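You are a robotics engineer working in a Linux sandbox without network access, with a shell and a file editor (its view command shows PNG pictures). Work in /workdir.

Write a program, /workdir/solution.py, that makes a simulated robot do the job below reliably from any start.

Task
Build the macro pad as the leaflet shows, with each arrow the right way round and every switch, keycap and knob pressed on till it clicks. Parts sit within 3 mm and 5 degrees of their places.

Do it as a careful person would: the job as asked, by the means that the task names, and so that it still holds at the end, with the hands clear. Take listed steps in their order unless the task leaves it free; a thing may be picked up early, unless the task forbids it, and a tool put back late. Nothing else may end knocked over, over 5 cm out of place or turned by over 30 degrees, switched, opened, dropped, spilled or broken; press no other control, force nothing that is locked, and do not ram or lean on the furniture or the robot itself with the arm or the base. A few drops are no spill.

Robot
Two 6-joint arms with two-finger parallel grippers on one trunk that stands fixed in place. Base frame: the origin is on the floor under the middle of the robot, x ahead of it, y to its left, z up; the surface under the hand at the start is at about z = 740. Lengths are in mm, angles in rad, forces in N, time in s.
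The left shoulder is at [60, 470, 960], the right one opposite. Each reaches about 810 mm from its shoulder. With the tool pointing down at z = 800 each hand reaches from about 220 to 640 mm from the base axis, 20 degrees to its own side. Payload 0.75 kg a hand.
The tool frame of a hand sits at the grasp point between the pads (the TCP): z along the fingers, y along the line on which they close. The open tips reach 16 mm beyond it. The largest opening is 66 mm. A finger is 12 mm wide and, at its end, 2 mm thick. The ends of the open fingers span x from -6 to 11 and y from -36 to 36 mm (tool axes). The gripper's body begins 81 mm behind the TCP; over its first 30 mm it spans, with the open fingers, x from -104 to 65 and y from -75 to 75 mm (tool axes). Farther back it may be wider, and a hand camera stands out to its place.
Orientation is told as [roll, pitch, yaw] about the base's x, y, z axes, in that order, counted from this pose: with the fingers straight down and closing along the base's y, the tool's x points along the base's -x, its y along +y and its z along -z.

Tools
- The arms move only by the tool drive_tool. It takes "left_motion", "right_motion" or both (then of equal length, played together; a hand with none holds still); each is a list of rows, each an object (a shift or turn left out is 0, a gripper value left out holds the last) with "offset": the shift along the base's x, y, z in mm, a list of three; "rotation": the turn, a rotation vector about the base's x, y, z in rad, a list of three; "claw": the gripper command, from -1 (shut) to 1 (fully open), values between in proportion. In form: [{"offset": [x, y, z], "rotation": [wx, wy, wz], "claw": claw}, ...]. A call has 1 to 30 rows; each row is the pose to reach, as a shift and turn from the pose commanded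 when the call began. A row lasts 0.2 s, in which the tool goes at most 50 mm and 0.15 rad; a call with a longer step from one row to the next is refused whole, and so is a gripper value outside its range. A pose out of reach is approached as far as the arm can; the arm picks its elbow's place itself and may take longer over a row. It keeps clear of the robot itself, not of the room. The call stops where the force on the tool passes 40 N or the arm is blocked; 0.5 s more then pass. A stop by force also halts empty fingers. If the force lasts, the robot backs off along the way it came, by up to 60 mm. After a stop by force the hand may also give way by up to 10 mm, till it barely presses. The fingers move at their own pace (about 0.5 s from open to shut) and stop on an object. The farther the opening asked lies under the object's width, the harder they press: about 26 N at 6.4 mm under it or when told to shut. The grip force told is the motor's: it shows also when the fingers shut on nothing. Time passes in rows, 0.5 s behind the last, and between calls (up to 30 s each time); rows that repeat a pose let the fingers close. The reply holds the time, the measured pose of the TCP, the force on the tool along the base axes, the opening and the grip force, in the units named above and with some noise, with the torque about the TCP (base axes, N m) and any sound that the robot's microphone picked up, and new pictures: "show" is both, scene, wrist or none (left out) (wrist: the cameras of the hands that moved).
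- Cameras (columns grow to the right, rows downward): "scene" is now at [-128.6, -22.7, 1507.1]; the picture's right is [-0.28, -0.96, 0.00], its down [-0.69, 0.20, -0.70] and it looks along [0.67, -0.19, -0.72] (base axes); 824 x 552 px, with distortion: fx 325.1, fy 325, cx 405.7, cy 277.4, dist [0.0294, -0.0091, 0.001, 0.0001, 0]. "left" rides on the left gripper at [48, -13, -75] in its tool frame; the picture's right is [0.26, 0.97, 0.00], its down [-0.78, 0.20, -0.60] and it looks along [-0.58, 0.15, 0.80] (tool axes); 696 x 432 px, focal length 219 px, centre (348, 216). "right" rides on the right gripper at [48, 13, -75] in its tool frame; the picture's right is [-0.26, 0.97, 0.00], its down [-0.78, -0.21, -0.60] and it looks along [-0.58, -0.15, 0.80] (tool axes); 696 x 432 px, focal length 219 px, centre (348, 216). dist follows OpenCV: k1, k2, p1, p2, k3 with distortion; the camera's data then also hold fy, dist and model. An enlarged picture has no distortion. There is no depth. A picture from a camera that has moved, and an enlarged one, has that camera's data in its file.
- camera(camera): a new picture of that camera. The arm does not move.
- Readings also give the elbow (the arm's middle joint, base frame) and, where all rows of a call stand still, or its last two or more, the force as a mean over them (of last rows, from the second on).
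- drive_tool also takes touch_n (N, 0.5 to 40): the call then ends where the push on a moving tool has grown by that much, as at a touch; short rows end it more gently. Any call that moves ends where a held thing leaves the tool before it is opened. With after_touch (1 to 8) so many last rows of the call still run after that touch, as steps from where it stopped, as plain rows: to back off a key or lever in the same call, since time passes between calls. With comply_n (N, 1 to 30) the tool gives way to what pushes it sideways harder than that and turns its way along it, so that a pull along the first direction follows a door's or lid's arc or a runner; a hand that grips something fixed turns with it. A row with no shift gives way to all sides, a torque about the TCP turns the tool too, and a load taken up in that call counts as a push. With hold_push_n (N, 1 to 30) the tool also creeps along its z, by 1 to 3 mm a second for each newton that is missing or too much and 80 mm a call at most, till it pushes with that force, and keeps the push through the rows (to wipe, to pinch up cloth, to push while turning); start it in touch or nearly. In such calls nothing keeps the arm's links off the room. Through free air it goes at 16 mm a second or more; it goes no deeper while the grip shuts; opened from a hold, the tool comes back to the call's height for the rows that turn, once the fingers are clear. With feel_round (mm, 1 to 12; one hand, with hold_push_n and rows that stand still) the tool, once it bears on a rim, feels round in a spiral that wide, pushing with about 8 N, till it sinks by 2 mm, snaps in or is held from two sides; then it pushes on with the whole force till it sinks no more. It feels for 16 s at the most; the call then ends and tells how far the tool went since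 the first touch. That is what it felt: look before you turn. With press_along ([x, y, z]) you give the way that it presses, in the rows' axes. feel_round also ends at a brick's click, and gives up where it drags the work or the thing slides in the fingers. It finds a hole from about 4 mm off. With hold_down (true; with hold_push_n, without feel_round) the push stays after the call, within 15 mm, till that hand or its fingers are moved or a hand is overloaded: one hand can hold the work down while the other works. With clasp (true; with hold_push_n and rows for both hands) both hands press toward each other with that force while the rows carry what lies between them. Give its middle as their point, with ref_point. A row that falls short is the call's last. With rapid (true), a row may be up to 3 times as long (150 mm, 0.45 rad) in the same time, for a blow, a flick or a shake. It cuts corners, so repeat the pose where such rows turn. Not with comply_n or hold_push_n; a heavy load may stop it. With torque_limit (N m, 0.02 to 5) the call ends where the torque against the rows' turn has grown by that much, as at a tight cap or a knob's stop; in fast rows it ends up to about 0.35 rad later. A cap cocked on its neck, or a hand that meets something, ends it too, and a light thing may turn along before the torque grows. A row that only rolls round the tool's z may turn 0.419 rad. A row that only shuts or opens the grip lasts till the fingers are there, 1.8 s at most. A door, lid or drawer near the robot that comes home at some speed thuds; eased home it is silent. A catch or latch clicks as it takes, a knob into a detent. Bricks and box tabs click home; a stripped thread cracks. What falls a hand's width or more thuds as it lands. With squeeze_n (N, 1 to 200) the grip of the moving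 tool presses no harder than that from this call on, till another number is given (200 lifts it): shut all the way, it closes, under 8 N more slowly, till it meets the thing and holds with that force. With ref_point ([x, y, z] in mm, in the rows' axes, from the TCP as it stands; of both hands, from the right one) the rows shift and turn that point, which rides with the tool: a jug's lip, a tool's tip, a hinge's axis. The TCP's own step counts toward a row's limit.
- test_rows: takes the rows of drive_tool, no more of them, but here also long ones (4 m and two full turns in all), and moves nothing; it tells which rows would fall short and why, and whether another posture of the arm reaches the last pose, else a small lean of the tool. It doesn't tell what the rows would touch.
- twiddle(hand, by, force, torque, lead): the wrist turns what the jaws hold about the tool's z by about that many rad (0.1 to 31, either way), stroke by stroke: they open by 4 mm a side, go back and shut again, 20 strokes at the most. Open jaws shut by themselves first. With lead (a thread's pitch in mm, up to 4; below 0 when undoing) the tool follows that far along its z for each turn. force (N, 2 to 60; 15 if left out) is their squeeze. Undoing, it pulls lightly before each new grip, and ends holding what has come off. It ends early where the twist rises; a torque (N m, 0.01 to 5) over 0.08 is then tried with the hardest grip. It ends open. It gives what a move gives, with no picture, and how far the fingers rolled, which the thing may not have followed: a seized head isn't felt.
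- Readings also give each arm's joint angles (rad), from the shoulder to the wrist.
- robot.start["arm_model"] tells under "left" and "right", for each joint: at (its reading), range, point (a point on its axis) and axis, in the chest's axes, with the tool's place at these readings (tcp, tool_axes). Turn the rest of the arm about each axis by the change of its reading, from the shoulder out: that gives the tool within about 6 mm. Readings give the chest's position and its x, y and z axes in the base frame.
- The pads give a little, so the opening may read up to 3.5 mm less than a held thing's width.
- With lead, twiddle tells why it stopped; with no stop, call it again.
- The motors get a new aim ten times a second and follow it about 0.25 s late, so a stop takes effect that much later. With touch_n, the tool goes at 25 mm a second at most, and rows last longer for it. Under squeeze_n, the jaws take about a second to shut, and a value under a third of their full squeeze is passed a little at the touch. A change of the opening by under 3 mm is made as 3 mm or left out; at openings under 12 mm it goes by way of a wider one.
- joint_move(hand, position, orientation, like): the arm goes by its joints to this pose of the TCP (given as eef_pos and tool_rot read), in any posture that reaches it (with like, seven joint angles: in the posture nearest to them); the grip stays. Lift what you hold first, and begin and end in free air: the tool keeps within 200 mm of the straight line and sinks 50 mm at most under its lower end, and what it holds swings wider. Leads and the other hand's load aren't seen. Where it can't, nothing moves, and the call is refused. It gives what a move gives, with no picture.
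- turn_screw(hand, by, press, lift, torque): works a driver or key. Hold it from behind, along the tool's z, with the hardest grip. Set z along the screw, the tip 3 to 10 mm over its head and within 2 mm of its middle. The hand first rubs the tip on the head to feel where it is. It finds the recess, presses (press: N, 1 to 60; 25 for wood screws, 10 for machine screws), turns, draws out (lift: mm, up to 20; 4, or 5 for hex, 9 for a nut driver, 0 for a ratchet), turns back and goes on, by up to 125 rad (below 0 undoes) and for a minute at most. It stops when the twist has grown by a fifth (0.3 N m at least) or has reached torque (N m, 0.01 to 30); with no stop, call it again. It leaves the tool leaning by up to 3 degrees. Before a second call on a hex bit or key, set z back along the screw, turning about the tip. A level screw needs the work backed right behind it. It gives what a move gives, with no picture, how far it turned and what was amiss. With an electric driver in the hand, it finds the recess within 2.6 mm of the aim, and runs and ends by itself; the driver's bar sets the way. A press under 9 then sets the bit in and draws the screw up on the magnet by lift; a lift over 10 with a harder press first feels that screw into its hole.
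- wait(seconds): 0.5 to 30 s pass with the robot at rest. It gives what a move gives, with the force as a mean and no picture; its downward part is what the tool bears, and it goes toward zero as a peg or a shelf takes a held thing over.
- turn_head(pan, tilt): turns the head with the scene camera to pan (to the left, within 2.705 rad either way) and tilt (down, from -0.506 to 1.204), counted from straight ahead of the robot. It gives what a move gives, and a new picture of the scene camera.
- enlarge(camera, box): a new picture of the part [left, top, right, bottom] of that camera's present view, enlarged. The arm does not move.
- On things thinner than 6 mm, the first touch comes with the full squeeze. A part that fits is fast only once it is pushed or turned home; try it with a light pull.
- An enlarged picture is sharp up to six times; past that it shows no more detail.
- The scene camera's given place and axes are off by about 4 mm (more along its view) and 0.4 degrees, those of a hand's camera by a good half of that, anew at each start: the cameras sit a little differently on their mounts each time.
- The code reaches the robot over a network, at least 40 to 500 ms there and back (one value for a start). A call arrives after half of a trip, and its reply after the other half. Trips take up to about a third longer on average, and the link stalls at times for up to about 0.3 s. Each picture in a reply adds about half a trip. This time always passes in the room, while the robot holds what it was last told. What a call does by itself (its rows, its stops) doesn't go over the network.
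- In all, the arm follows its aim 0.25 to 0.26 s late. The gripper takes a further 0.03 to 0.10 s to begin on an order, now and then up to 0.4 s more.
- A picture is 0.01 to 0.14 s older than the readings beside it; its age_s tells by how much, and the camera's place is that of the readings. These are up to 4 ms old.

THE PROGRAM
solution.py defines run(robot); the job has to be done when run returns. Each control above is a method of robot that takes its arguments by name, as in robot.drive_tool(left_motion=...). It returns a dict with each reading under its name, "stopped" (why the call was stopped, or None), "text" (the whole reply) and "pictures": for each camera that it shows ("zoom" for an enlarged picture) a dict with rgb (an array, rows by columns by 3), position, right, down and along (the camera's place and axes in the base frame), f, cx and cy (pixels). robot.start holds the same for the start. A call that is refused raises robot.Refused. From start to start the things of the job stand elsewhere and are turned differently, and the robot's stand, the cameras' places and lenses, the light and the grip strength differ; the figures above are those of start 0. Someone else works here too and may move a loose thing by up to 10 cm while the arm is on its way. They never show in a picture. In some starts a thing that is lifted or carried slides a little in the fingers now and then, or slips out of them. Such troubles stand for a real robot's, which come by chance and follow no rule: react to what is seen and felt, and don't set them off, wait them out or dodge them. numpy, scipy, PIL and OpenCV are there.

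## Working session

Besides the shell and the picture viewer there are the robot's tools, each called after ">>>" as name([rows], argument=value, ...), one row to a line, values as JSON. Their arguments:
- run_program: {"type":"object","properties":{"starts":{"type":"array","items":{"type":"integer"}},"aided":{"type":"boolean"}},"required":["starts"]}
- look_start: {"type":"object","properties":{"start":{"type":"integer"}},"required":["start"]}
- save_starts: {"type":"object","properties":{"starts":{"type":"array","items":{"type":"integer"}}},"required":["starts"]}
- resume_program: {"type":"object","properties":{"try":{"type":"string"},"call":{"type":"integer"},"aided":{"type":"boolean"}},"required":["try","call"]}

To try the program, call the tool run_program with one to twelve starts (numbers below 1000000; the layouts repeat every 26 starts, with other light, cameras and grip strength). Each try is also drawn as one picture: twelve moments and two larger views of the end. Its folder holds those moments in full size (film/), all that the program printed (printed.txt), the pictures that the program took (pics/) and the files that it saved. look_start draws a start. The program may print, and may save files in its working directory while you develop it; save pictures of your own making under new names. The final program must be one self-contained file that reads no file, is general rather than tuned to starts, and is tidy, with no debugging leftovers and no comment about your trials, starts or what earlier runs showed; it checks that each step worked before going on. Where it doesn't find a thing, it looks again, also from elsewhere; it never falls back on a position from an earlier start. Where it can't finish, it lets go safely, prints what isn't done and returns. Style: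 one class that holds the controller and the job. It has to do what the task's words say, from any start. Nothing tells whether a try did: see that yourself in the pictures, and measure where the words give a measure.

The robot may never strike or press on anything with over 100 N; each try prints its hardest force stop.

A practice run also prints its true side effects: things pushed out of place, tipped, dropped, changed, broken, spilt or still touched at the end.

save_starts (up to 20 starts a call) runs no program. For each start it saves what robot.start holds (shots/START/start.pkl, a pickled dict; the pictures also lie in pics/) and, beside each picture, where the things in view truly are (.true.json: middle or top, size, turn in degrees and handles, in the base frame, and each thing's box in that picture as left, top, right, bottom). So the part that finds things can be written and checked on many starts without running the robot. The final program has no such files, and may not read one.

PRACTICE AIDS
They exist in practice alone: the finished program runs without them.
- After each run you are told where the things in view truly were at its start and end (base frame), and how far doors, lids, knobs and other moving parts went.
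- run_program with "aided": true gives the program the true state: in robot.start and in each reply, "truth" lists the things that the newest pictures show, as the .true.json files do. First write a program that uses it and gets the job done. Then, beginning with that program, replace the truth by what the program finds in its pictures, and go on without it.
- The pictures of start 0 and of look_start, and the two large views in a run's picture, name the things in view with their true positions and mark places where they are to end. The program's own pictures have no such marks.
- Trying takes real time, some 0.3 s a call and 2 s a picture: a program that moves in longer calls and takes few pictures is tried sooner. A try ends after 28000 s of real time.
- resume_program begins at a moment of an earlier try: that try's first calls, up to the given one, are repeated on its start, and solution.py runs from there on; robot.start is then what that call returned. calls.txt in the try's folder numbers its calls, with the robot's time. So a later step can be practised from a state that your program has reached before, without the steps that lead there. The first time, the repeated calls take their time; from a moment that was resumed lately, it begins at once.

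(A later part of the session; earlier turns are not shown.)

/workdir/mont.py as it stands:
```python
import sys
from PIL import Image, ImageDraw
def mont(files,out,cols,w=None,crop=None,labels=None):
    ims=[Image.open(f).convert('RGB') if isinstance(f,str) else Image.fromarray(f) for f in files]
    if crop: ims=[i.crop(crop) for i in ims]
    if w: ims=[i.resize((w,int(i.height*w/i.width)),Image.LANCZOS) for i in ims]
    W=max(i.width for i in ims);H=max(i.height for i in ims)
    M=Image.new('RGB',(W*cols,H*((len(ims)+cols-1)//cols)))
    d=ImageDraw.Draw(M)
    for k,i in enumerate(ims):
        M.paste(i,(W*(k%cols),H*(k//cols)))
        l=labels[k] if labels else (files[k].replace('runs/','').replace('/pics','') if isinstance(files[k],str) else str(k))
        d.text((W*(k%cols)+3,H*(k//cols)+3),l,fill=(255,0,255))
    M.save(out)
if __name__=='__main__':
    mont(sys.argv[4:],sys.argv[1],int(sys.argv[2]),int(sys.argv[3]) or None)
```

```bash
cd /workdir && cat src/n_plan.py src/f_plan.py
```

```text
    # ------------------------------------------------------------ planning

    def lying(self, *but):
        """The things that lie at a known place; the pad stands for all that is built into it."""
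        return [thing for thing in self.things if thing.frame is not None and thing not in but]

    def missing(self):
        return [thing for thing in self.things if thing.frame is None and not thing.seated
                and not any(thing is hand.load for hand in self.hands)]

    def remaining(self):
        return [thing for step in self.steps for thing in step if not thing.seated]

    def reach_costs(self, grasps, frames, lean=0.0):
        """Cost of each grasp on a part at each of some poses; indexed by pose, hand, place of the grasp and tilt."""
        tools = frames[:, None, None] @ grasps
        return np.stack([strain(hand.arm, tools, lean) for hand in self.hands], 1) + (TILTS / 0.42) ** 2

    def pick_costs(self, thing):
        cost = self.reach_costs(thing.grasps, thing.frame[None])[0]
        return cost + crowding(thing.frame @ thing.grasps, min(thing.width + 11, 66), self.lying(thing), self.clutter) + thing.failures

    def seat_costs(self, thing, seats, crowd=0.0):
        """Like reach_costs, for a part that may be turned onto its seat in any way that looks the same."""
        cost = self.reach_costs(thing.grasps, seats, thing.lean) * (1.5 if thing.lean else 1) + crowd
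        return cost.min(2, keepdims=True) if thing.symmetry > 1 else cost

    def neighbour_costs(self, thing, tools, later=False):
        """How near the fingers come to the caps and knobs on the pad: now, or once all the others are on."""
        others = [Record(frame=self.pad.frame @ other.seat, boxes=other.boxes) for other in self.things
                  if other.kind in ("cap", "knob") and other is not thing and (other.seated or later and other.kind == thing.kind)]
        return crowding(tools, thing.width + 1, others + self.lying(thing, self.pad), self.clutter)

    def onward_costs(self, thing, later=False):
        seat = self.pad.frame @ thing.seat
        return self.seat_costs(thing, seat[None], self.neighbour_costs(thing, seat @ thing.grasps, later))[0]

    def direct_way(self, thing, onward):
        """The best hand and grasp to take a part with, given what each grasp costs where the part is to go."""
        cost = self.pick_costs(thing) + onward
        side, place, tilt = np.unravel_index(cost.argmin(), cost.shape)
        return Record(cost=cost.min(), hand=self.hands[side], grasp=(place, tilt), stop=None)

    def free_spots(self, thing, keep_clear=()):
        """Poses on the bench that have room for a thing, and how tight each is."""
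        room = room_map(self.lying(thing) + list(keep_clear), self.clutter, self.front)
        places = bench_points(np.argwhere(room[::4, ::4] > 14) * 4, TABLE)
        places = places[places[:, 0] < 580]
        places = places[self.chance.integers(len(places), size=2500 if thing.lean else 9000)]
        spots = level_frames(places, self.chance.uniform(-np.pi, np.pi, len(places)))
        spare = room[bench_cells(footprint(thing.boxes) @ np.swapaxes(spots[:, :3, :3], 1, 2) + places[:, None])].min(1)
        return spots[spare > 9][:1200], np.maximum((26 - spare[spare > 9][:1200]) / 7, 0) ** 2

    def free_spot(self, hand):
        """Where a hand can best put down what it holds."""
        spots, tightness = self.free_spots(hand.load)
        cost = strain(hand.arm, spots @ inverse(hand.hold)) + tightness + norm(spots[:, :2, 3] - (420, 0)) / 150
        if len(spots) == 0 or cost.min() >= OUT_OF_REACH:
            raise Mishap(f"there is no room for the {hand.load.name}")
        return spots[cost.argmin()]

    def way_round(self, thing, onward, keep_clear=()):
        """The best free spot to put a part down on, so that it can be taken anew from there."""
        spots, tightness = self.free_spots(thing, keep_clear)
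        if len(spots) == 0:
            return Record(cost=OUT_OF_REACH)
        there = self.reach_costs(thing.grasps, spots)
        first = there + self.pick_costs(thing)
        cost = first.min((1, 2, 3)) + (there + onward).min((1, 2, 3)) + tightness \
            + norm(spots[:, :3, 3] - thing.frame[:3, 3]) / 400
        best = cost.argmin()
        side, place, tilt = np.unravel_index(first[best].argmin(), first[best].shape)
        return Record(cost=cost[best] + DETOUR, hand=self.hands[side], grasp=(place, tilt), stop=spots[best])

    def next_part(self, parts):
        """Of some parts, one that is easy to build in now, the sooner if the others would crowd it."""
        def urgency(thing):
            now, later = (min(self.direct_way(thing, self.onward_costs(thing, later)).cost, 20) for later in (False, True))
            return now - 3 * (later - now)
        return min(parts, key=urgency)

    def best_way(self, thing):
        onward = self.onward_costs(thing)
        way = self.direct_way(thing, onward)
        if way.cost > DETOUR + onward.min() + 1:
            way = min(way, self.way_round(thing, onward), key=lambda way: way.cost)
        return way

    def passage(self, stations):
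        """The poses that the pad slides through on its way to each of some stations."""
        start, turns = self.pad.frame, wrap(np.arctan2(stations[:, 1, 0], stations[:, 0, 0]) - yaw_of(self.pad.frame))
        return [level_frames(start[:3, 3] + share * (stations[:, :3, 3] - start[:3, 3]), yaw_of(start) + share * turns)
                for share in np.linspace(0, 1, 9)]

    def in_the_way(self, stations):
        """For each station and each loose thing: whether the pad would come too near it, there or on its way."""
        loose, passage = self.lying(self.pad), self.passage(stations)
        near = np.zeros((len(stations), len(loose)), bool)
        for index, thing in enumerate(loose):
            points = apply(thing.frame, footprint(thing.boxes)) * [1, 1, 0] + TABLE * UP
            clear = [distance_to((points - frames[:, None, :3, 3]) @ frames[:, :3, :3], self.pad.boxes[:2]).min(1)
                     for frames in passage]
            near[:, index] = np.min(clear, 0) < np.minimum(clear[0] - 1, 14)
        return loose, near

    def station_costs(self, stations):
        """What it would cost to build in the remaining parts with the pad at each of these poses."""
        loose, near = self.in_the_way(stations)
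        total = np.zeros(len(stations))
        for thing in self.remaining():
            onward = self.seat_costs(thing, stations @ thing.seat)
            by_detour = onward.min((1, 2, 3)) + DETOUR * (1 if thing.lean else 3) + 2
            if thing.frame is None:
                total += by_detour
                continue
            picks = self.pick_costs(thing)
            blocks = near[:, loose.index(thing)]
            direct = np.where(blocks, OUT_OF_REACH, (onward + picks).min((1, 2, 3)) - picks.min())
            total += np.minimum(direct, by_detour) + blocks * (1 if thing.lean else OUT_OF_REACH)
        return total

    def slide_costs(self, stations):
        """Cost of each grasp for sliding the pad to each of some stations."""
        on_the_way = np.max([self.reach_costs(self.pad.grasps, frames) for frames in self.passage(stations)], 0)
        at_the_end = crowding(stations[:, None, None] @ self.pad.grasps, self.pad.width + 8, [], self.clutter)
        off_centre = norm(self.pad.grasps[:, len(TILTS) // 2, :2, 3])[:, None] / 15
        return self.pick_costs(self.pad) + on_the_way + at_the_end[:, None] + off_centre

    def best_station(self):
        """Where to slide the pad so that the arms can build comfortably, and how to hold it for that."""
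        room, outline = room_map([], self.clutter, self.front), footprint(self.pad.boxes[:2])
        places = np.c_[self.chance.uniform((300, -300), (540, 300), (9000, 2)), np.full(9000, TABLE)]
        yaws = self.chance.uniform(-np.pi, np.pi, len(places))
        for _ in range(2):
            stations = level_frames(places, yaws)
            spare = [room[bench_cells(outline @ np.swapaxes(frames[:, :3, :3], 1, 2) + frames[:, None, :3, 3])].min(1)
                     for frames in self.passage(stations)]
            stations = stations[(np.min(spare, 0) >= np.minimum(spare[0] - 2, 10)) & (spare[-1] > 10)][:1200]
            if len(stations) == 0:
                return Record(cost=np.inf)
            cost = self.station_costs(stations)
            stations, cost = stations[np.argsort(cost)[:120]], np.sort(cost)[:120]
            slides = self.slide_costs(stations)
            cost += slides.min((1, 2, 3))
            seeds = np.repeat(stations[np.argsort(cost)[:20]], 20, 0)
            scatter = self.chance.normal(size=(len(seeds), 3)) * (np.arange(len(seeds)) % 20 > 0)[:, None]
            places, yaws = seeds[:, :3, 3] + scatter * [8, 8, 0], np.arctan2(seeds[:, 1, 0], seeds[:, 0, 0]) + 0.12 * scatter[:, 2]
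        best = cost.argmin()
        side, place, tilt = np.unravel_index(slides[best].argmin(), slides[best].shape)
        return Record(cost=cost[best] + DETOUR, hand=self.hands[side], grasp=(place, tilt), stop=stations[best])


# ---------------------------------------------------------------- grasps, reach and room

TILTS = 0.15 * np.arange(-5, 6)
DETOUR, OUT_OF_REACH = 4.0, 1000.0


def grasps_at(places, low):
    """Poses of the tool on a part for each place (x, y, yaw) and each tilt, the fingertips' lowest corner at `low`."""
    return np.array([[flat(x, y, low + 4.6 * abs(np.sin(tilt)) + 2.5 * np.cos(tilt), yaw) @ pose(turn=(0, tilt, 0))
                      @ DOWNWARD @ flat(-3, 0, 2.5 - FINGERTIP) for tilt in TILTS] for x, y, yaw in places])


def all_round(count, x=0.0, y=0.0):
    return [(x, y, yaw) for yaw in np.arange(count) * 2 * np.pi / count]


def kind(boxes, width, grasps, scores, symmetry=1, drop=0.0, lean=0.0):
    """Boxes are given as middle, half size and rounding; `scores` are what a sighting needs from afar and from
    close by. A part that snaps on is tipped by `lean` to find its seat, and then sinks by `drop`."""
    return dict(boxes=np.array(boxes, float), width=width, grasps=grasps, far_score=scores[0], near_score=scores[1],
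                symmetry=symmetry, drop=drop, lean=lean)


CASE_WALLS = [place for side in (1, -1) for turn in (0, np.pi)
              for place in ((side * 65.8, 0, turn + np.pi / 2), (-23, side * 31.8, turn))]
SHAFTS = all_round(12, *KNOB_SPOTS["gold"]) + all_round(12, *KNOB_SPOTS["silver"])
KINDS = {
    "case": kind([(0, 0, 10.3, 69.3, 35.3, 10.3, 0), (0, -37, 6, 30, 3, 6, 0)], 7.0, grasps_at(CASE_WALLS, 14.4), (0.36, 0.44)),
    "board": kind([(0, 0, 1, 62, 28, 1, 0), (40, 0, 9.3, 6, 19.5, 9.3, 0)], 6.0, grasps_at(SHAFTS, 9.0), (0.42, 0.52)),
    "plate": kind([(0, 0, 2.5, 62, 28, 2.5, 0)], 56.0, grasps_at(all_round(2), 0.6), (0.45, 0.55)),
    "switch": kind([(0, 0, 5.8, 7.3, 7.3, 5.8, 0)], 13.5, grasps_at(all_round(4), 7.0), (0.45, 0.42), 4, 5.0, 0.14),
    "cap": kind([(0, 0, 5.6, 8.5, 8.5, 5.6, 2.4)], 18.0, grasps_at(all_round(4), 2.6), (0.5, 0.48), 4, 2.9, 0.14),
    "knob": kind([(0, 0, 7.8, 9.5, 9.5, 7.8, 9.5)], 19.0, grasps_at(all_round(16), 4.5), (0.44, 0.42), 16, 10.0, 0.3),
}


def strain(arm, tools, lean=0.0, caution=1.0):
    """How awkward poses are for an arm: stretched out, with the wrist straight, or rolled near its stop."""
    upper, lower, hand = arm.links
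    along, closing, tip = tools[..., :3, 2], tools[..., :3, 1], tools[..., :3, 3] - arm.shoulder
    cost = 0.0
    for angle in {0.0, lean}:
        outward = tip * [1, 1, 0] / norm(tip[..., :2])[..., None]
        ahead = np.sum(along * outward, -1, keepdims=True)
        pointing = along + (np.cos(angle) - 1) * (ahead * outward + along * UP) \
            + np.sin(angle) * (ahead * UP - along[..., 2:] * outward)
        wrist = tip - hand * pointing
        span = norm(wrist)
        fall = np.arcsin(wrist[..., 2] / span) - np.arccos(np.minimum((lower ** 2 + span ** 2 - upper ** 2) / (2 * lower * span), 1))
        forearm = wrist * [1, 1, 0] * (np.cos(fall) / norm(wrist[..., :2]))[..., None] + np.sin(fall)[..., None] * UP
        hinge = np.cross(forearm, pointing)
        pitch = np.arctan2(norm(hinge), np.sum(forearm * pointing, -1))
        roll = np.arccos(np.clip(np.sum(hinge * closing, -1) / np.maximum(norm(hinge), 1e-6), -1, 1))
        spare = upper + lower - span
        awkward = np.maximum((80 - spare) / 30, 0) ** 2 + np.maximum((0.65 - pitch) / 0.18, 0) ** 2 + (roll / 3) ** 2
        possible = (spare > 8 + 8 * caution) & (span > 230) & (pitch > 0.2 + 0.12 * caution) & (roll < 2.95 - 0.12 * caution)
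        cost = np.maximum(cost, np.where(possible, awkward, OUT_OF_REACH))
    return cost


def hand_points(opening):
    """Points on the fingers and on the gripper's body, in the tool frame."""
    fingers = [(x, side * (opening / 2 + depth), FINGERTIP - up) for side in (1, -1) for up in (0, 5, 10, 16, 24, 34, 46)
               for x in np.linspace(-1.4 - 0.35 * up, 8.5 + 0.21 * up, 3) for depth in (0.1 * up, 1.4 + 0.43 * up)]
    body = [(x, y, -81) for x in (-104, -50, 0, 65) for y in (-75, 0, 75)] + [(60, y, -60) for y in (-25, 25)]
    return np.array(fingers + body)


def distance_to(points, boxes):
    """From points to the nearest of some boxes."""
    rounding = boxes[:, 6]
    beyond = np.abs(points[..., None, :] - boxes[:, :3]) - boxes[:, 3:6] + rounding[:, None] * [1, 1, 0]
    sideways = norm(np.maximum(beyond[..., :2], 0)) - rounding
    return np.hypot(np.maximum(sideways, 0), np.maximum(beyond[..., 2], 0)).min(-1)


def crowding(tools, opening, things, clutter):
    """How near the hand comes to things, to other clutter and, with its body, to the bench."""
    points = hand_points(opening) @ np.swapaxes(tools[..., :3, :3], -1, -2) + tools[..., None, :3, 3]
    clear = np.minimum(points[..., -14:, 2].min(-1) - TABLE - 25, 9)
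    for thing in things:
        clear = np.minimum(clear, distance_to(apply(inverse(thing.frame), points), thing.boxes).min(-1))
    cost = 3 * np.maximum((6 - clear) / 4, 0) ** 2 + 30 * (clear < 0.4)
    for radius, weight in ((0, 6), (6, 2), (14, 0.7)):
        heights = cv2.dilate(clutter, disc(radius))[bench_cells(points)]
        cost = cost + weight * np.any((heights > 0) & (points[..., 2] < TABLE + heights), -1)
    return cost


def footprint(boxes):
    """Points all over the ground plan of some boxes."""
    return np.array([(x + a, y + b, 0) for x, y, _, long, wide, _, _ in boxes
                     for a in np.linspace(-long, long, int(long / 5) + 2) for b in np.linspace(-wide, wide, int(wide / 5) + 2)])


def room_map(things, clutter, front):
    """For each cell of the bench, the distance to the nearest thing, clutter or the bench's front."""
    taken = (clutter > 0).astype(np.uint8)
    taken[:int((front - BENCH_CORNER[0]) / CELL)] = 1
    for thing in things:
        rows, columns = bench_cells(apply(thing.frame, footprint(thing.boxes)))
        cv2.fillConvexPoly(taken, cv2.convexHull(np.c_[columns, rows].astype(np.int32)), 1)
    return CELL * cv2.distanceTransform(1 - taken, cv2.DIST_L2, 5)


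def level_frames(places, yaws):
    frames = np.tile(np.eye(4), (len(places), 1, 1))
    frames[:, :3, :3] = Rotation.from_rotvec(np.outer(yaws, UP)).as_matrix()
    frames[:, :3, 3] = places
    return frames
```

```bash
cd /workdir && cat xp.py mk.sh dev.py tmp/fm.py tmp/crop.py; cat src/e_scene.py
```

```text
import pickle, base64, time, json
np.set_printoptions(precision=2,suppress=True,linewidth=170)
def deg(g): return np.r_[g[:3],np.degrees(g[3:])].round(1)
import sys,types;_m=types.ModuleType("padmod");_m.Record=Record;Record.__module__="padmod";sys.modules["padmod"]=_m
LOG=[]
def log(*a): LOG.append(' '.join(str(x) for x in a));open('log.txt','a').write(LOG[-1]+'\n')
class Spy:
    def __init__(s,robot,n=0): s.r=robot;s.start=robot.start;s.Refused=robot.Refused;s.n=n;s.last=robot.start;s.t0=time.time();s.truth=None
    def __getattr__(s,name):
        def f(**kw):
            r=getattr(s.r,name)(**kw);s.n+=1
            if 'time_s' in r: s.last=r
            if r.get('truth'): s.truth=r['truth'];open('truth.jsonl','a').write(json.dumps([s.n,r['truth']])+'\n')
            extra=[x for x in r['text'].split('\n') if x.strip() and not x.startswith(('left_','right_','time_s','chest','head pan','left joints','right joints','stops so far'))]
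            if r.get('stopped') or (extra and name in('drive_tool','joint_move')): log('   !!',s.n,r.get('stopped'),' '.join(extra)[:260])
            return r
        return f
class XP(MacroPadBuilder):
    STOP=None
    def at(s): return f"[{s.robot.n} {s.robot.last['time_s']:.0f}s]"
    def checkpoint(s):
        r=s.robot;s.robot=None;s.calls=r.n;pickle.dump(s.__dict__,open(f'ck_{r.n:04d}.ck','wb'));s.robot=r
    def match_in(s,view,shape,frame,doubt):
        f=super().match_in(view,shape,frame,doubt)
        log('     fit',s.robot.n,len(shape.corners),round(f.score,2),f.count,deg(gap(frame,f.frame)),'sd',deg(np.sqrt(np.diag(doubt))))
        img=np.ascontiguousarray(view.rgb).copy();p=edge_points(view,shape,f.frame,6)
        for u in project(view,apply(f.frame,p.local)): cv2.circle(img,(int(u[0]*16),int(u[1]*16)),14,(0,255,255),-1,cv2.LINE_AA,4)
        s.k=s.k+1 if getattr(s,'kn',0)==s.robot.n else 0;s.kn=s.robot.n
        cv2.imwrite(f'fit_{s.robot.n:04d}_{s.k}.jpg',img[...,::-1],[1,75])
        open('fits.jsonl','a').write(json.dumps([s.robot.n,len(shape.corners),f.score,(inverse(view.frame)@f.frame).round(5).tolist(),view.frame.round(5).tolist()])+'\n')
        return f
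    def scene_view(s):
        v=super().scene_view();cv2.imwrite(f'scene_{s.robot.n:04d}.jpg',v.rgb[...,::-1],[1,94,cv2.IMWRITE_JPEG_SAMPLING_FACTOR,cv2.IMWRITE_JPEG_SAMPLING_FACTOR_444]);pickle.dump((v.frame,v.f,v.middle),open(f'scene_{s.robot.n:04d}.pkl','wb'));return v
    def adopt(s,view,things,sightings):
        log('   adopt',things[0].name,len(things),[(round(f.score,2),*f.frame[:2,3].round().tolist()) for f in sightings[:len(things)+1]]);super().adopt(view,things,sightings)
    def survey(s):
        super().survey();log(s.at(),'survey missing',[t.name for t in s.missing()])
    def find_fingers(s,h):
        r=super().find_fingers(h);log('   fingers',r,h.mount[:3,3]-h.told_mount[:3,3]);return r
    def prepare(s):
        super().prepare()
        for h in s.hands: log('   errors',np.degrees(s.errors[h.slot][:8]).round(1),s.errors[h.slot][8].round(1))
    def drive(s,h,stops,opening=None,**kw):
        try: super().drive(h,stops,opening,**kw)
        finally:
            ref=getattr(s,'ref',None)
            if getattr(s,'lay',None) is not None and s.pad.frame is not None: ref=s.pad.frame@s.lay.seat
            if ref is not None and h.load is not None: log('      rel',s.robot.n,deg(gap(np.eye(4),inverse(ref)@s.tool(h)@h.hold)),'F',h.force,'o',h.opening)
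            else: log('      drv',s.robot.n,deg(gap(s.true_tool(h,h.plan)[0],s.tool(h))),'F',h.force,'o',h.opening)
    def take(s,t,w):
        log(s.at(),'take',t.name,w.hand.name,w.grasp[0],round(TILTS[w.grasp[1]],2),'cost',round(w.cost,1),'at',t.frame[:3,3].round(),round(np.degrees(yaw_of(t.frame))),'tilt',round(np.degrees(tilt_of(t.frame))),'stop',None if w.stop is None else (w.stop[:2,3].round(),round(np.degrees(yaw_of(w.stop)))))
        return super().take(t,w)
    def see_load(s,h):
        first=h.first_hold;super().see_load(h);log('    load',deg(gap(first,h.hold)),'SLID' if h.first_hold is not first else '')
    def feel_in(s,h,seat,aside):
        T=seat@inverse(h.hold);log(s.at(),'feel',h.load.name,'span',round(norm(wrist_of(h.arm,T))),'q',s.angles_for(h,T),'tilt',round(np.pi-tilt_of(T),2));s.ref=raised(seat,h.load.drop)
        try: super().feel_in(h,seat,aside)
        finally: s.ref=None
    def press_home(s,h,seat):
        s.ref=seat
        try: super().press_home(h,seat)
        finally: s.ref=None
        log(s.at(),'pressed',h.load.name,s.snapped);s.tries=getattr(s,'tries',[])+[h.load.kind[0]+('+' if s.snapped else '-')]
    def check_laid(s,h,t):
        if t.lean or t is s.pad: return super().check_laid(h,t)
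        f=t.frame;r=super().check_laid(h,t);g=deg(gap(np.eye(4),inverse(s.pad.frame@t.seat)@f))
        if norm(g[:3])<20: log(s.at(),'laid',t.name,g,r);s.tries=getattr(s,'tries',[])+[t.kind[0].upper()+('+' if r else '-')]
        return r
    def lay_in(s,h):
        s.lay=h.load
        try: super().lay_in(h)
        finally: s.lay=None
    def recover(s,parts):
        log(s.at(),'RECOVER')
        try: return super().recover(parts)
        except Mishap as m: log(s.at(),'MISHAP',m);raise
    def best_station(s):
        t=time.process_time();w=super().best_station();log(s.at(),'station',round(w.cost,1),'stay',s.station_costs(s.pad.frame[None]).round(1),'pad',s.pad.frame[:2,3].round(),round(np.degrees(yaw_of(s.pad.frame))),'cpu',round(time.process_time()-t));return w
    def advance(s,parts):
        s.checkpoint()
        if s.STOP and s.STOP(): raise StopIteration
        try: return super().advance(parts)
        except Mishap as m: log(s.at(),'MISHAP',m);raise
def run(robot):
    s=XP(Spy(robot))
    for blob in globals().get('BLOBS',[]):
        if robot.start['time_s']>0: s.__dict__=pickle.loads(base64.b64decode(blob));s.robot=Spy(robot,s.calls);s.read(robot.start);s.prepare=lambda:None;s.checkpoint=lambda:None
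    try: s.run()
    except StopIteration: pass
    print(''.join(getattr(s,'tries',[])),'real',round(time.time()-s.robot.t0))
#!/bin/bash
# mk.sh [stop expression on s] [checkpoint file]
cd /workdir
cat src/[a-z]_*.py xp.py > solution.py
if [ -n "$1" ]; then echo "XP.STOP=lambda s:$1" >> solution.py; fi
if [ -n "$2" ]; then echo "BLOBS=['$(base64 -w0 $2)']" >> solution.py; fi
python3 -m py_compile solution.py
import json,glob,pickle,os,sys,numpy as np,cv2
from PIL import Image
from mont import mont
np.set_printoptions(precision=3,suppress=True,linewidth=170)
for _f in sorted(glob.glob('/workdir/src/[a-l]_*.py')): exec(compile(open(_f).read(),_f,'exec'))
def load(f):
    j=json.load(open(f[:-4]+'.json')); j['rgb']=np.array(Image.open(f).convert('RGB')); return view_of(j)
def draw(view,shape,frame,img=None,col=(0,255,255),sp=5):
    img=view.rgb.copy() if img is None else img
    p=edge_points(view,shape,frame,sp)
    for u in project(view,apply(frame,p.local)): cv2.circle(img,(int(u[0]*16),int(u[1]*16)),12,col,-1,cv2.LINE_AA,4)
    return img
def run_data(run):
    calls=[int(l.split()[0]) for l in open(run+'/calls.txt') if 'enlarge' in l and l[0].isdigit()]
    pics=dict(zip(calls,sorted(glob.glob(run+'/pics/*_zoom.png'),key=lambda f:int(os.path.basename(f).split('_')[0]))))
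    T={};F={}
    if os.path.exists(run+'/truth.jsonl'):
        for l in open(run+'/truth.jsonl'): n,t=json.loads(l);T[n]=t
    for l in open(run+'/fits.jsonl'): r=json.loads(l);F.setdefault(r[0],[]).append(r[1:])
    return pics,F,T
import types;_m=types.ModuleType('padmod');_m.Record=Record;Record.__module__='padmod';sys.modules['padmod']=_m
import sys,os
run=sys.argv[1];fs=[]
for a in sys.argv[2:]:
    p=a.split(':');fs.append(f'runs/{run}_start{p[0]}/fit_{int(p[1]):04d}_{p[2] if len(p)>2 else 0}.jpg')
os.system('python3 mont.py tmp/m.png %d %d '%((3,560) if len(fs)>4 else (2,696))+' '.join(fs))
import sys;sys.path.insert(0,'/workdir')
from dev import *
out=[]
for a in sys.argv[1:]:
    run,n,x,y=a.split(',');f=f'runs/{run}/scene_{int(n):04d}'
    fr,ff,mid=pickle.load(open(f+'.pkl','rb'));v=Record(rgb=cv2.imread(f+'.jpg')[...,::-1],frame=fr,f=ff,middle=mid,cues={},screens=[])
    c=cropped(v,np.array([float(x),float(y),750])+block(200,240,-10,20),0);o=f'tmp/c_{run}_{n}.png';Image.fromarray(np.ascontiguousarray(c.rgb)).save(o);out.append(o)
os.system('python3 mont.py tmp/m.png 2 640 '+' '.join(out))


# ---------------------------------------------------------------- finding things on the bench

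BENCH_CORNER, BENCH_CELLS, CELL = np.array([220.0, -480.0]), (340, 480), 2.0


def bench_points(cells, height):
    cells = np.asarray(cells, float)
    return np.concatenate([BENCH_CORNER + CELL * cells, np.full(cells.shape[:-1] + (1,), height)], -1)


def bench_cells(points):
    cells = np.clip(np.rint((points[..., :2] - BENCH_CORNER) / CELL), 0, np.subtract(BENCH_CELLS, 1)).astype(int)
    return cells[..., 0], cells[..., 1]


def bench_pixels(view, height):
    return project(view, bench_points(np.moveaxis(np.indices(BENCH_CELLS), 0, -1), height)).astype(np.float32)


def disc(radius):
    return cv2.getStructuringElement(cv2.MORPH_ELLIPSE, (2 * round(radius / CELL) + 1,) * 2)


def grown(mask, radius):
    return cv2.dilate(mask.astype(np.uint8), disc(radius)) > 0


def share_within(mask, radius, beyond=0):
    """For each cell, the share of the mask in a disc or a ring round it."""
    window = disc(radius).astype(np.float32)
    if beyond:
        window -= np.pad(disc(beyond), (len(window) - len(disc(beyond))) // 2)
    return cv2.filter2D(mask.astype(np.float32), -1, window / window.sum(), borderType=cv2.BORDER_CONSTANT)


def bench_map(view, height):
    """A view laid out from above on a level: its tints, its brightness against the wood's, and where it shows wood."""
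    pixels = bench_pixels(view, height)
    logs = cv2.remap(cue_image(view, 0, 1.3), pixels, None, cv2.INTER_LINEAR)
    seen = inside(view, pixels, 2) & (logs[..., 1] > 2.7)
    tint = logs[..., ::2] - logs[..., 1:2]
    wooden = seen & (norm(tint - (0.15, -0.26)) < 0.15)
    offset, light = tint - np.median(tint[wooden], 0), logs[..., 1] - np.median(logs[wooden, 1])
    wooden = seen & (offset[..., 1] > -0.3) & (offset[..., 1] < 0.14) & (np.abs(offset[..., 0]) < 0.2) & (light > -0.9)
    redness = share_within(np.where(wooden, offset @ (1, 0.45), 0), 6) / np.maximum(share_within(wooden, 6), 0.3)
    return Record(tint=tint, light=light, seen=seen, wood=wooden, bare=wooden & (redness < 0.035), height=height)


def tinted(bench, name, radius):
    return bench.seen & (norm(bench.tint - TINTS[name]) < radius)


def peaks_of(bench, merit, least, count, apart):
    peaks = []
    while len(peaks) < count and merit.max() > least:
        row, column = np.unravel_index(merit.argmax(), merit.shape)
        peaks.append((bench_points((row, column), bench.height), merit.max()))
        cv2.circle(merit, (int(column), int(row)), int(apart / CELL), 0, -1)
    return peaks


def small_leads(bench, thing, known):
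    """Places where the colours of a small part show, with bare bench or known things round them."""
    grey = tinted(bench, "grey", 0.14) & (bench.light < 0.2) & ~bench.wood
    stems = share_within(bench.seen & (bench.tint[..., 0] > 0.42) & (bench.tint[..., 1] > -0.45), 4)
    if thing.kind == "switch":
        merit = share_within(grey, 8) * np.minimum(8 * cv2.dilate(stems, disc(6)), 1)
    elif thing.name == "silver":
        merit = share_within(grey, 8) * (cv2.dilate(stems, disc(6)) < 0.03)
    else:
        merit = share_within(tinted(bench, thing.name, 0.3), 8)
    return peaks_of(bench, merit * (share_within(bench.wood | known, 26, 18) > 0.65) * ~known, 0.3, 12, 14)


def large_leads(bench, thing):
    """Middles and directions at which a large part's outline holds its colour, and what lies round it does not."""
    if thing.kind == "plate":
        mask = tinted(bench, "grey", 0.12) & (bench.light > 0.1)
    else:
        mask = tinted(bench, thing.kind, 0.24)
    window, yaws, merits = CELL * (np.moveaxis(np.indices((101, 101)), 0, -1) - 50), np.arange(24) * np.pi / 24, []
    for yaw in yaws:
        depth = np.min(thing.boxes[0, 3:5] - np.abs(window @ flat(0, 0, 0, yaw)[:2, :2]), -1)
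        within, around = (depth > 0) & ((depth < 8) | (thing.kind != "case")), np.abs(depth + 14) < 4
        weights = within / within.sum() - 2 * around / around.sum()
        merits.append(cv2.filter2D(mask.astype(np.float32), -1, weights, borderType=cv2.BORDER_CONSTANT))
    best, merit = yaws[np.argmax(merits, 0)], np.max(merits, 0)
    peaks = peaks_of(bench, merit, max(0.6 * merit.max(), 0.15), 12, 36)
    return [(place, best[bench_cells(place)]) for place, _ in peaks]


def fit_on_level(view, shape, starts, reach, spread, keep):
    """The best fit near any of some poses, all of one height, that may be `reach` mm off."""
    scale, height = view.f / norm(starts[0][:3, 3] - view.frame[:3, 3]), starts[0][2, 3]
    results = [Record(frame=starts[0], score=0.0)]
    for start in search(view, shape, starts, reach * scale, int(1 + reach * scale / 15), keep):
        start[:3, 3] = on_level(view, project(view, start[:3, 3]), height)
        results.append(fit([view], shape, start, spread, (8, 5, 3) if reach * scale > 15 else (5, 3)))
    return max(results, key=lambda found: found.score)


def fit_small(view, thing, place, merit):
    """The best sighting of a small part at a lead of some merit."""
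    starts = [flat(*place[:2], TABLE, yaw) for yaw in np.arange(0, 2 * np.pi / thing.symmetry - 0.01, np.pi / 8)]
    part = cropped(view, place + block(50, 50, -10, 10), 8)
    found = fit_on_level(part, thing.shape, starts, 7, [5, 5, 0.1, 0.002, 0.002, 0.3], 6)
    found.score *= min(1.0, 0.3 + merit)
    return found


def fit_large(view, thing, place, yaw):
    """The best sighting at a lead of the case, which stands on the bench, or of a part that may lie on something."""
    if thing.kind == "case":
        spread = [9, 9, 0.1, 0.002, 0.002, 0.1]
        starts = [flat(*place[:2], TABLE, yaw + skew) for skew in np.linspace(-0.2, 0.2, 9)]
    else:
        spread = [9, 9, 5, 0.2, 0.2, 0.1]
        starts = [flat(*place, yaw + skew) @ pose(turn=(roll, pitch, 0))
                  for skew in np.linspace(-0.16, 0.16, 5) for roll in (-0.3, 0, 0.3) for pitch in (-0.18, 0, 0.18)]
    part = cropped(view, place + block(190, 190, -15, 25), 8)
    return max((fit_on_level(part, thing.shape, [start @ flat(0, 0, 0, turn) for start in starts], 16, spread, 4)
                for turn in (0, np.pi)), key=lambda found: found.score)


def distinct(sightings):
    """The sightings that are not of the same thing, the best first."""
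    kept = []
    for found in sorted(sightings, key=lambda found: -found.score):
        if all(norm(gap(found.frame, other.frame)[:3]) > 12 for other in kept):
            kept.append(found)
    return kept


def covered(view, height, bodies):
    """The cells of a level that these bodies (sets of points) hide in a view, with a margin."""
    mask = np.zeros(view.rgb.shape[:2], np.uint8)
    for points in bodies:
        cv2.fillConvexPoly(mask, cv2.convexHull(project(view, points).astype(np.int32)), 1)
    return cv2.remap(mask, bench_pixels(view, height), None, cv2.INTER_NEAREST) > 0


def clutter_of(bench, known):
    """A guess at the height of all that is neither bare bench nor a part: half as high as it reaches in the view."""
    other = (~bench.bare & ~grown(known, 4)).astype(np.uint8)
    wooden = cv2.morphologyEx(other & bench.wood, cv2.MORPH_OPEN, disc(4))
    other = cv2.morphologyEx(cv2.morphologyEx(other & ~bench.wood, cv2.MORPH_OPEN, np.ones((2, 2))), cv2.MORPH_CLOSE, disc(4))
    other = (other > 0) | grown(wooden, 10)
    runs = np.cumsum((~other).ravel("F") | (np.arange(other.size) % len(other) == 0))
    reach = CELL * np.bincount(runs)[runs].reshape(other.shape, order="F")
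    return np.where(other, np.where(bench.seen, np.maximum(0.5 * reach, 12), 12), 0).astype(np.float32)
```

```bash
cd /workdir && grep -v '^     fit\|drv\|adopt' runs/035_start6/log.txt | tail -45 | cut -c1-230
```

```text
[431 895s] RECOVER
[441 903s] survey missing []
    load [ 0.1 -0.1 -0.4 -0.5 -1.7 -0.1] 
[446 918s] take gold left 13 0.0 cost 0.1 at [405. 128. 740.] 30 tilt 0 stop None
    load [-0.5 -0.1 -0.6  0.3  0.9  0. ] 
[453 928s] feel gold span 522 q [ 0.92  0.81  1.26 -0.06  1.05 -0.03] tilt 0.03
      rel 454 [ -1.1   1.7   4.3 -15.6  -7.1  -0.2] F [ 0.1 -0.6  1.6] o 17.6
      rel 455 [ -1.    1.8  -0.3 -15.6  -7.1  -0.2] F [ 0.8 -0.6  0.1] o 17.6
      rel 456 [  1.3  -1.6  -0.8 -16.   -7.2  -0.2] F [-3.8  4.4  1.2] o 17.6
      rel 457 [ 0.5  0.1 -3.6 -0.4 -0.1 -0.1] F [-1.9  2.9  1.3] o 17.6
      rel 458 [ 0.1  1.5  2.7  0.1  0.3 -0.1] F [ 3.5 -3.5  7.6] o 17.6
      rel 459 [ 0.2  1.3  2.5  0.1  0.3 -0.1] F [-0.1  1.3 11.4] o 17.6
      rel 460 [-0.2  1.4 -3.  -0.   0.4  0.2] F [ 2.5 -3.1 12.9] o 17.6
   !! 461 None heard: snap
      rel 461 [-0.2  2.6 -6.6  0.1  0.6  0.3] F [ 2.4 -1.4 26.1] o 16.8
[461 947s] pressed gold True
[463 950s] take silver right 1 -0.6 cost 18.4 at [ 656. -106.  740.] 2 tilt 0 stop None
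[466 961s] MISHAP the silver is not where it was
[466 961s] RECOVER
[476 970s] survey missing []
[476 970s] take silver right 1 -0.6 cost 18.3 at [ 656. -106.  740.] 1 tilt 0 stop None
   !! 482 stopped in row 3 (right hand): the force on the tool passed its limit at 40 N (the readings are from after the stop); the commanded pose is now the measured one stopped in row 3 (right hand): the force on the tool passed
[482 989s] MISHAP stopped in row 3 (right hand): the force on the tool passed its limit at 40 N (the readings are from after the stop); the commanded pose is now the measured one
[482 989s] RECOVER
   !! 483 stopped in row 4 (right hand): the force on the tool passed its limit at 62 N (the readings are from after the stop); the commanded pose is now the measured one stopped in row 4 (right hand): the force on the tool passed
[483 991s] MISHAP stopped in row 4 (right hand): the force on the tool passed its limit at 62 N (the readings are from after the stop); the commanded pose is now the measured one
[483 991s] RECOVER
   !! 484 stopped in row 4 (right hand): the force on the tool passed its limit at 42 N (the readings are from after the stop); the commanded pose is now the measured one stopped in row 4 (right hand): the force on the tool passed
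[484 992s] MISHAP stopped in row 4 (right hand): the force on the tool passed its limit at 42 N (the readings are from after the stop); the commanded pose is now the measured one
[484 992s] RECOVER
   !! 485 stopped in row 4 (right hand): the force on the tool passed its limit at 46 N (the readings are from after the stop); the commanded pose is now the measured one stopped in row 4 (right hand): the force on the tool passed
[485 993s] MISHAP stopped in row 4 (right hand): the force on the tool passed its limit at 46 N (the readings are from after the stop); the commanded pose is now the measured one
[485 993s] RECOVER
   !! 486 stopped in row 4 (right hand): the force on the tool passed its limit at 50 N (the readings are from after the stop); the commanded pose is now the measured one stopped in row 4 (right hand): the force on the tool passed
[486 995s] MISHAP stopped in row 4 (right hand): the force on the tool passed its limit at 50 N (the readings are from after the stop); the commanded pose is now the measured one
[486 995s] RECOVER
   !! 487 stopped in row 3 (right hand): the force on the tool passed its limit at 53 N (the readings are from after the stop); the commanded pose is now the measured one stopped in row 3 (right hand): the force on the tool passed
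[487 996s] MISHAP stopped in row 3 (right hand): the force on the tool passed its limit at 53 N (the readings are from after the stop); the commanded pose is now the measured one
[487 996s] RECOVER
   !! 488 stopped in row 4 (right hand): the force on the tool passed its limit at 47 N (the readings are from after the stop); the commanded pose is now the measured one stopped in row 4 (right hand): the force on the tool passed
[488 998s] MISHAP stopped in row 4 (right hand): the force on the tool passed its limit at 47 N (the readings are from after the stop); the commanded pose is now the measured one
[488 998s] RECOVER
   !! 489 stopped in row 4 (right hand): the force on the tool passed its limit at 40 N (the readings are from after the stop); the commanded pose is now the measured one stopped in row 4 (right hand): the force on the tool passed
[489 999s] MISHAP stopped in row 4 (right hand): the force on the tool passed its limit at 40 N (the readings are from after the stop); the commanded pose is now the measured one
   !! 490 stopped in row 3 (right hand): the force on the tool passed its limit at 40 N (the readings are from after the stop); the commanded pose is now the measured one stopped in row 3 (right hand): the force on the tool passed
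```

```bash
cd /workdir && grep -n 'MISHAP\|RECOVER\|survey\|take\|pressed\|!!' runs/035_start1/log.txt | cut -c1-200 | tail -60
```

```text
323:   !! 238 None heard: snap
325:[238 477s] pressed switch True
328:[240 480s] take blue right 1 -0.15 cost 1.1 at [ 430. -192.  740.] -131 tilt 0 stop None
345:   !! 253 None heard: snap
347:[253 512s] pressed blue True
350:[255 515s] take yellow right 0 -0.3 cost 2.3 at [ 534. -129.  740.] 51 tilt 0 stop None
370:   !! 272 None heard: snap
372:[272 551s] pressed yellow True
375:[274 554s] take red right 0 -0.45 cost 7.4 at [595. -88. 740.] 14 tilt 0 stop None
394:[289 585s] pressed red False
412:   !! 302 None heard: snap
414:[302 609s] pressed red True
417:[304 612s] take purple right 0 0.15 cost 3.2 at [ 470. -232.  740.] 141 tilt 0 stop None
435:   !! 321 None heard: snap
437:[321 652s] pressed purple True
440:[323 655s] take orange right 1 -0.3 cost 4.8 at [ 440. -128.  740.] 66 tilt 0 stop None
457:   !! 339 None heard: snap
459:[339 694s] pressed orange True
462:[341 697s] take green right 0 0.15 cost 6.0 at [ 483. -149.  740.] 85 tilt 0 stop None
466:[343 701s] MISHAP the green is not where it was
467:[343 701s] RECOVER
474:[353 710s] survey missing ['case']
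479:[360 715s] survey missing ['case']
480:[360 715s] MISHAP a part is not to be seen
481:[360 715s] RECOVER
486:[367 721s] survey missing ['case']
491:[374 726s] survey missing ['case']
492:[374 726s] MISHAP a part is not to be seen
493:[374 726s] RECOVER
498:[381 732s] survey missing ['case']
503:[388 737s] survey missing ['case']
504:[388 737s] MISHAP a part is not to be seen
505:[388 737s] RECOVER
510:[395 742s] survey missing ['case']
515:[402 748s] survey missing ['case']
516:[402 748s] MISHAP a part is not to be seen
517:[402 748s] RECOVER
522:[409 753s] survey missing ['case']
527:[416 758s] survey missing ['case']
528:[416 758s] MISHAP a part is not to be seen
529:[416 758s] RECOVER
534:[423 764s] survey missing ['case']
539:[430 769s] survey missing ['case']
540:[430 769s] MISHAP a part is not to be seen
541:[430 769s] RECOVER
546:[437 774s] survey missing ['case']
551:[444 780s] survey missing ['case']
552:[444 780s] MISHAP a part is not to be seen
553:[444 780s] RECOVER
558:[451 785s] survey missing ['case']
563:[458 791s] survey missing ['case']
564:[458 791s] MISHAP a part is not to be seen
565:[458 791s] RECOVER
570:[465 796s] survey missing ['case']
575:[472 801s] survey missing ['case']
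576:[472 801s] MISHAP a part is not to be seen
577:[472 801s] RECOVER
582:[479 807s] survey missing ['case']
587:[486 812s] survey missing ['case']
588:[486 812s] MISHAP a part is not to be seen
```

```bash
cd /workdir && sed -n '437,468p' runs/035_start1/log.txt | cut -c1-200; python3 tmp/fm.py 035 1:329 1:330 1:343 1:343:1; ls runs/035_start1/fit_03[2-4]*
```

```text
[321 652s] pressed purple True
      drv 322 [-0.4  0.9 -0.3  0.1 -0.1 -0.1] F [ 0.3  1.  -2.7] o 22.0
      drv 323 [-0.1  0.6  0.7 -0.  -0.2  0. ] F [ 0.8  0.1 -2.4] o 22.0
[323 655s] take orange right 1 -0.3 cost 4.8 at [ 440. -128.  740.] 66 tilt 0 stop None
      drv 326 [-0.2  0.5 -0.5  0.  -0.1  0.4] F [0.2 1.7 1.5] o 29.0
     fit 327 67 0.67 264 [ 1.3 -0.4  0.2 -0.2 -0.1 -0.3] sd [2.4 2.3 0.7 0.3 0.3 4.8]
     fit 327 67 0.67 264 [ 1.3 -0.4  0.2 -0.2 -0.1 -0.3] sd [2.4 2.3 0.7 0.3 0.3 4.8]
      drv 328 [-0.7  0.4 -1.1 -0.2  0.4 -0. ] F [-2.8 -2.4  1.2] o 29.0
      drv 329 [-0.2  0.6 -1.1 -0.2  0.4 -0.1] F [-2.7 -2.9  1.5] o 17.0
      drv 331 [-0.8 -0.4 -1.9 -0.2  0.3 -0. ] F [ 0.  -1.4  0.7] o 17.0
     fit 332 67 0.71 219 [-0.6 -0.3 -0.3  0.2  0.  -0.2] sd [0.9 0.6 0.6 1.2 1.5 0.9]
     fit 332 67 0.71 219 [-0.6 -0.3 -0.3  0.2  0.  -0.3] sd [2.8 1.7 3.  6.4 9.9 5.5]
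    load [ 0.7  0.1  0.1 -0.1 -0.1  0.3] 
     fit 333 1252 0.6 2140 [-0.9  0.2 -0.1  0.3  0.   0.1] sd [2.3 2.3 0.6 0.2 0.2 1.2]
[333 678s] feel orange span 544 q [ 0.99  0.91  1.09 -0.21  0.92  0.53] tilt 0.3
      rel 334 [ 1.  -1.9  2.8  5.8  5.7  0.2] F [ 0.  -0.6 -0.2] o 17.0
      rel 335 [ 0.6 -1.4 -0.4  5.9  5.7  0.2] F [1.1 0.4 1.3] o 17.0
      rel 336 [-1.7  1.6  0.6  5.9  5.9 -0.1] F [-2.7 -5.4  2.4] o 17.0
      rel 337 [-0.2  1.1 -1.5  0.3  0.3 -0.2] F [-3.2 -4.6  0.6] o 17.0
      rel 338 [-0.2  0.8  1.  -0.1  0.4 -0.5] F [-1.4 -2.7  9.9] o 17.0
   !! 339 None heard: snap
      rel 339 [-0.3  0.2  0.2 -0.5  1.  -0.8] F [ 1.4  1.5 16.9] o 17.0
[339 694s] pressed orange True
      drv 340 [ 0.9  0.7 -0.1  0.2 -0.2 -0.1] F [ 0.1  1.2 -2.2] o 20.8
      drv 341 [-0.6 -0.2 -1.4  0.2  0.  -0. ] F [ 0.5  1.2 -1.9] o 20.8
[341 697s] take green right 0 0.15 cost 6.0 at [ 483. -149.  740.] 85 tilt 0 stop None
      drv 342 [-1.9  1.1 -1.4  0.1  0.2  0.1] F [-0.1  1.   1.6] o 22.5
     fit 343 67 0.1 260 [  5.8 -11.2  -0.1   0.    0.   -1.2] sd [2.4 2.4 0.7 0.3 0.3 4.9]
     fit 343 67 0.1 260 [  5.8 -11.2  -0.1   0.    0.   -1.2] sd [2.4 2.4 0.7 0.3 0.3 4.9]
[343 701s] MISHAP the green is not where it was
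[343 701s] RECOVER
      drv 344 [-0.2 -0.  -2.8 -0.   0.  -0.1] F [ 0.8  0.1 -3.8] o 22.8
runs/035_start1/fit_0327_0.jpg
runs/035_start1/fit_0327_1.jpg
runs/035_start1/fit_0332_0.jpg
runs/035_start1/fit_0332_1.jpg
runs/035_start1/fit_0333_0.jpg
runs/035_start1/fit_0343_0.jpg
runs/035_start1/fit_0343_1.jpgTraceback (most recent call last):
  File "/workdir/mont.py", line 16, in <module>
    mont(sys.argv[4:],sys.argv[1],int(sys.argv[2]),int(sys.argv[3]) or None)
    ~~~~^^^^^^^^^^^^^^^^^^^^^^^^^^^^^^^^^^^^^^^^^^^^^^^^^^^^^^^^^^^^^^^^^^^^
  File "/workdir/mont.py", line 4, in mont
    ims=[Image.open(f).convert('RGB') if isinstance(f,str) else Image.fromarray(f) for f in files]
         ~~~~~~~~~~^^^
    fp = builtins.open(filename, "rb")
FileNotFoundError: [Errno 2] No such file or directory: 'runs/035_start1/fit_0329_0.jpg'
```

```bash
cd /workdir && awk '/\[476 970s\] take/{f=1} f' runs/035_start6/log.txt | head -16 | cut -c1-200; grep -A3 '^48[0-4] ' runs/035_start6/calls.txt | cut -c1-300 | head -20
```

```text
[476 970s] take silver right 1 -0.6 cost 18.3 at [ 656. -106.  740.] 1 tilt 0 stop None
      drv 477 [ 0.8  1.5  1.3 -0.1 -0.   0.2] F [-3.9 -1.9  1.6] o 30.1
     fit 478 160 0.39 314 [-1.5  1.3  0.6  0.1  0.1 -0.2] sd [2.5 2.6 0.8 0.3 0.3 6.6]
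      drv 479 [ 3.9  2.   8.8  0.3 -0.9  0.4] F [-2.1 -0.6  3.1] o 30.0
      drv 480 [ 4.1  1.2  9.6  0.1 -1.2  0.4] F [-2.2 -1.8  7.1] o 30.0
      drv 481 [ 4.7  1.4  8.8  0.2 -1.5  0.6] F [-0.9 -0.3  9.5] o 30.0
   !! 482 stopped in row 3 (right hand): the force on the tool passed its limit at 40 N (the readings are from after the stop); the commanded pose is now the measured one stopped in row 3 (right hand)
      drv 482 [0. 0. 0. 0. 0. 0.] F [ 6.5  3.4 -2.7] o 30.0
[482 989s] MISHAP stopped in row 3 (right hand): the force on the tool passed its limit at 40 N (the readings are from after the stop); the commanded pose is now the measured one
[482 989s] RECOVER
   !! 483 stopped in row 4 (right hand): the force on the tool passed its limit at 62 N (the readings are from after the stop); the commanded pose is now the measured one stopped in row 4 (right hand)
      drv 483 [0. 0. 0. 0. 0. 0.] F [-2.  -2.  -0.5] o 30.0
[483 991s] MISHAP stopped in row 4 (right hand): the force on the tool passed its limit at 62 N (the readings are from after the stop); the commanded pose is now the measured one
[483 991s] RECOVER
   !! 484 stopped in row 4 (right hand): the force on the tool passed its limit at 42 N (the readings are from after the stop); the commanded pose is now the measured one stopped in row 4 (right hand)
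      drv 484 [0. 0. 0. 0. 0. 0.] F [ 8.8  5.9 -2.6] o 30.0
480 985.5 s drive_tool
481 987.7 s drive_tool
482 988.9 s drive_tool
483 990.6 s drive_tool
484 992.0 s drive_tool
485 993.4 s drive_tool
486 994.7 s drive_tool
487 996.0 s drive_tool
```

```bash
cd /workdir && ls runs/035_start1/film runs/035_start6/film | head -30; python3 mont.py tmp/m.png 2 696 runs/035_start1/fit_0333_0.jpg runs/035_start1/fit_0343_0.jpg runs/035_start6/fit_0478_0.jpg runs/035_start6/fit_0466_0.jpg; ls runs/035_start6/ | head -8; ls runs/035_start6/*.png
```

```text
runs/035_start1/film:
00_0s.png
01_60s.png
02_113s.png
03_179s.png
04_287s.png
05_443s.png
06_710s.png
07_732s.png
08_753s.png
09_775s.png
10_796s.png
11_814s.png

runs/035_start6/film:
00_0s.png
01_42s.png
02_76s.png
03_131s.png
04_184s.png
05_258s.png
06_366s.png
07_505s.png
08_692s.png
09_796s.png
10_903s.png
11_1000s.png
calls.txt
ck_0026.ck
ck_0053.ck
ck_0062.ck
ck_0088.ck
ck_0106.ck
ck_0118.ck
ck_0133.ck
runs/035_start6/film.png
```

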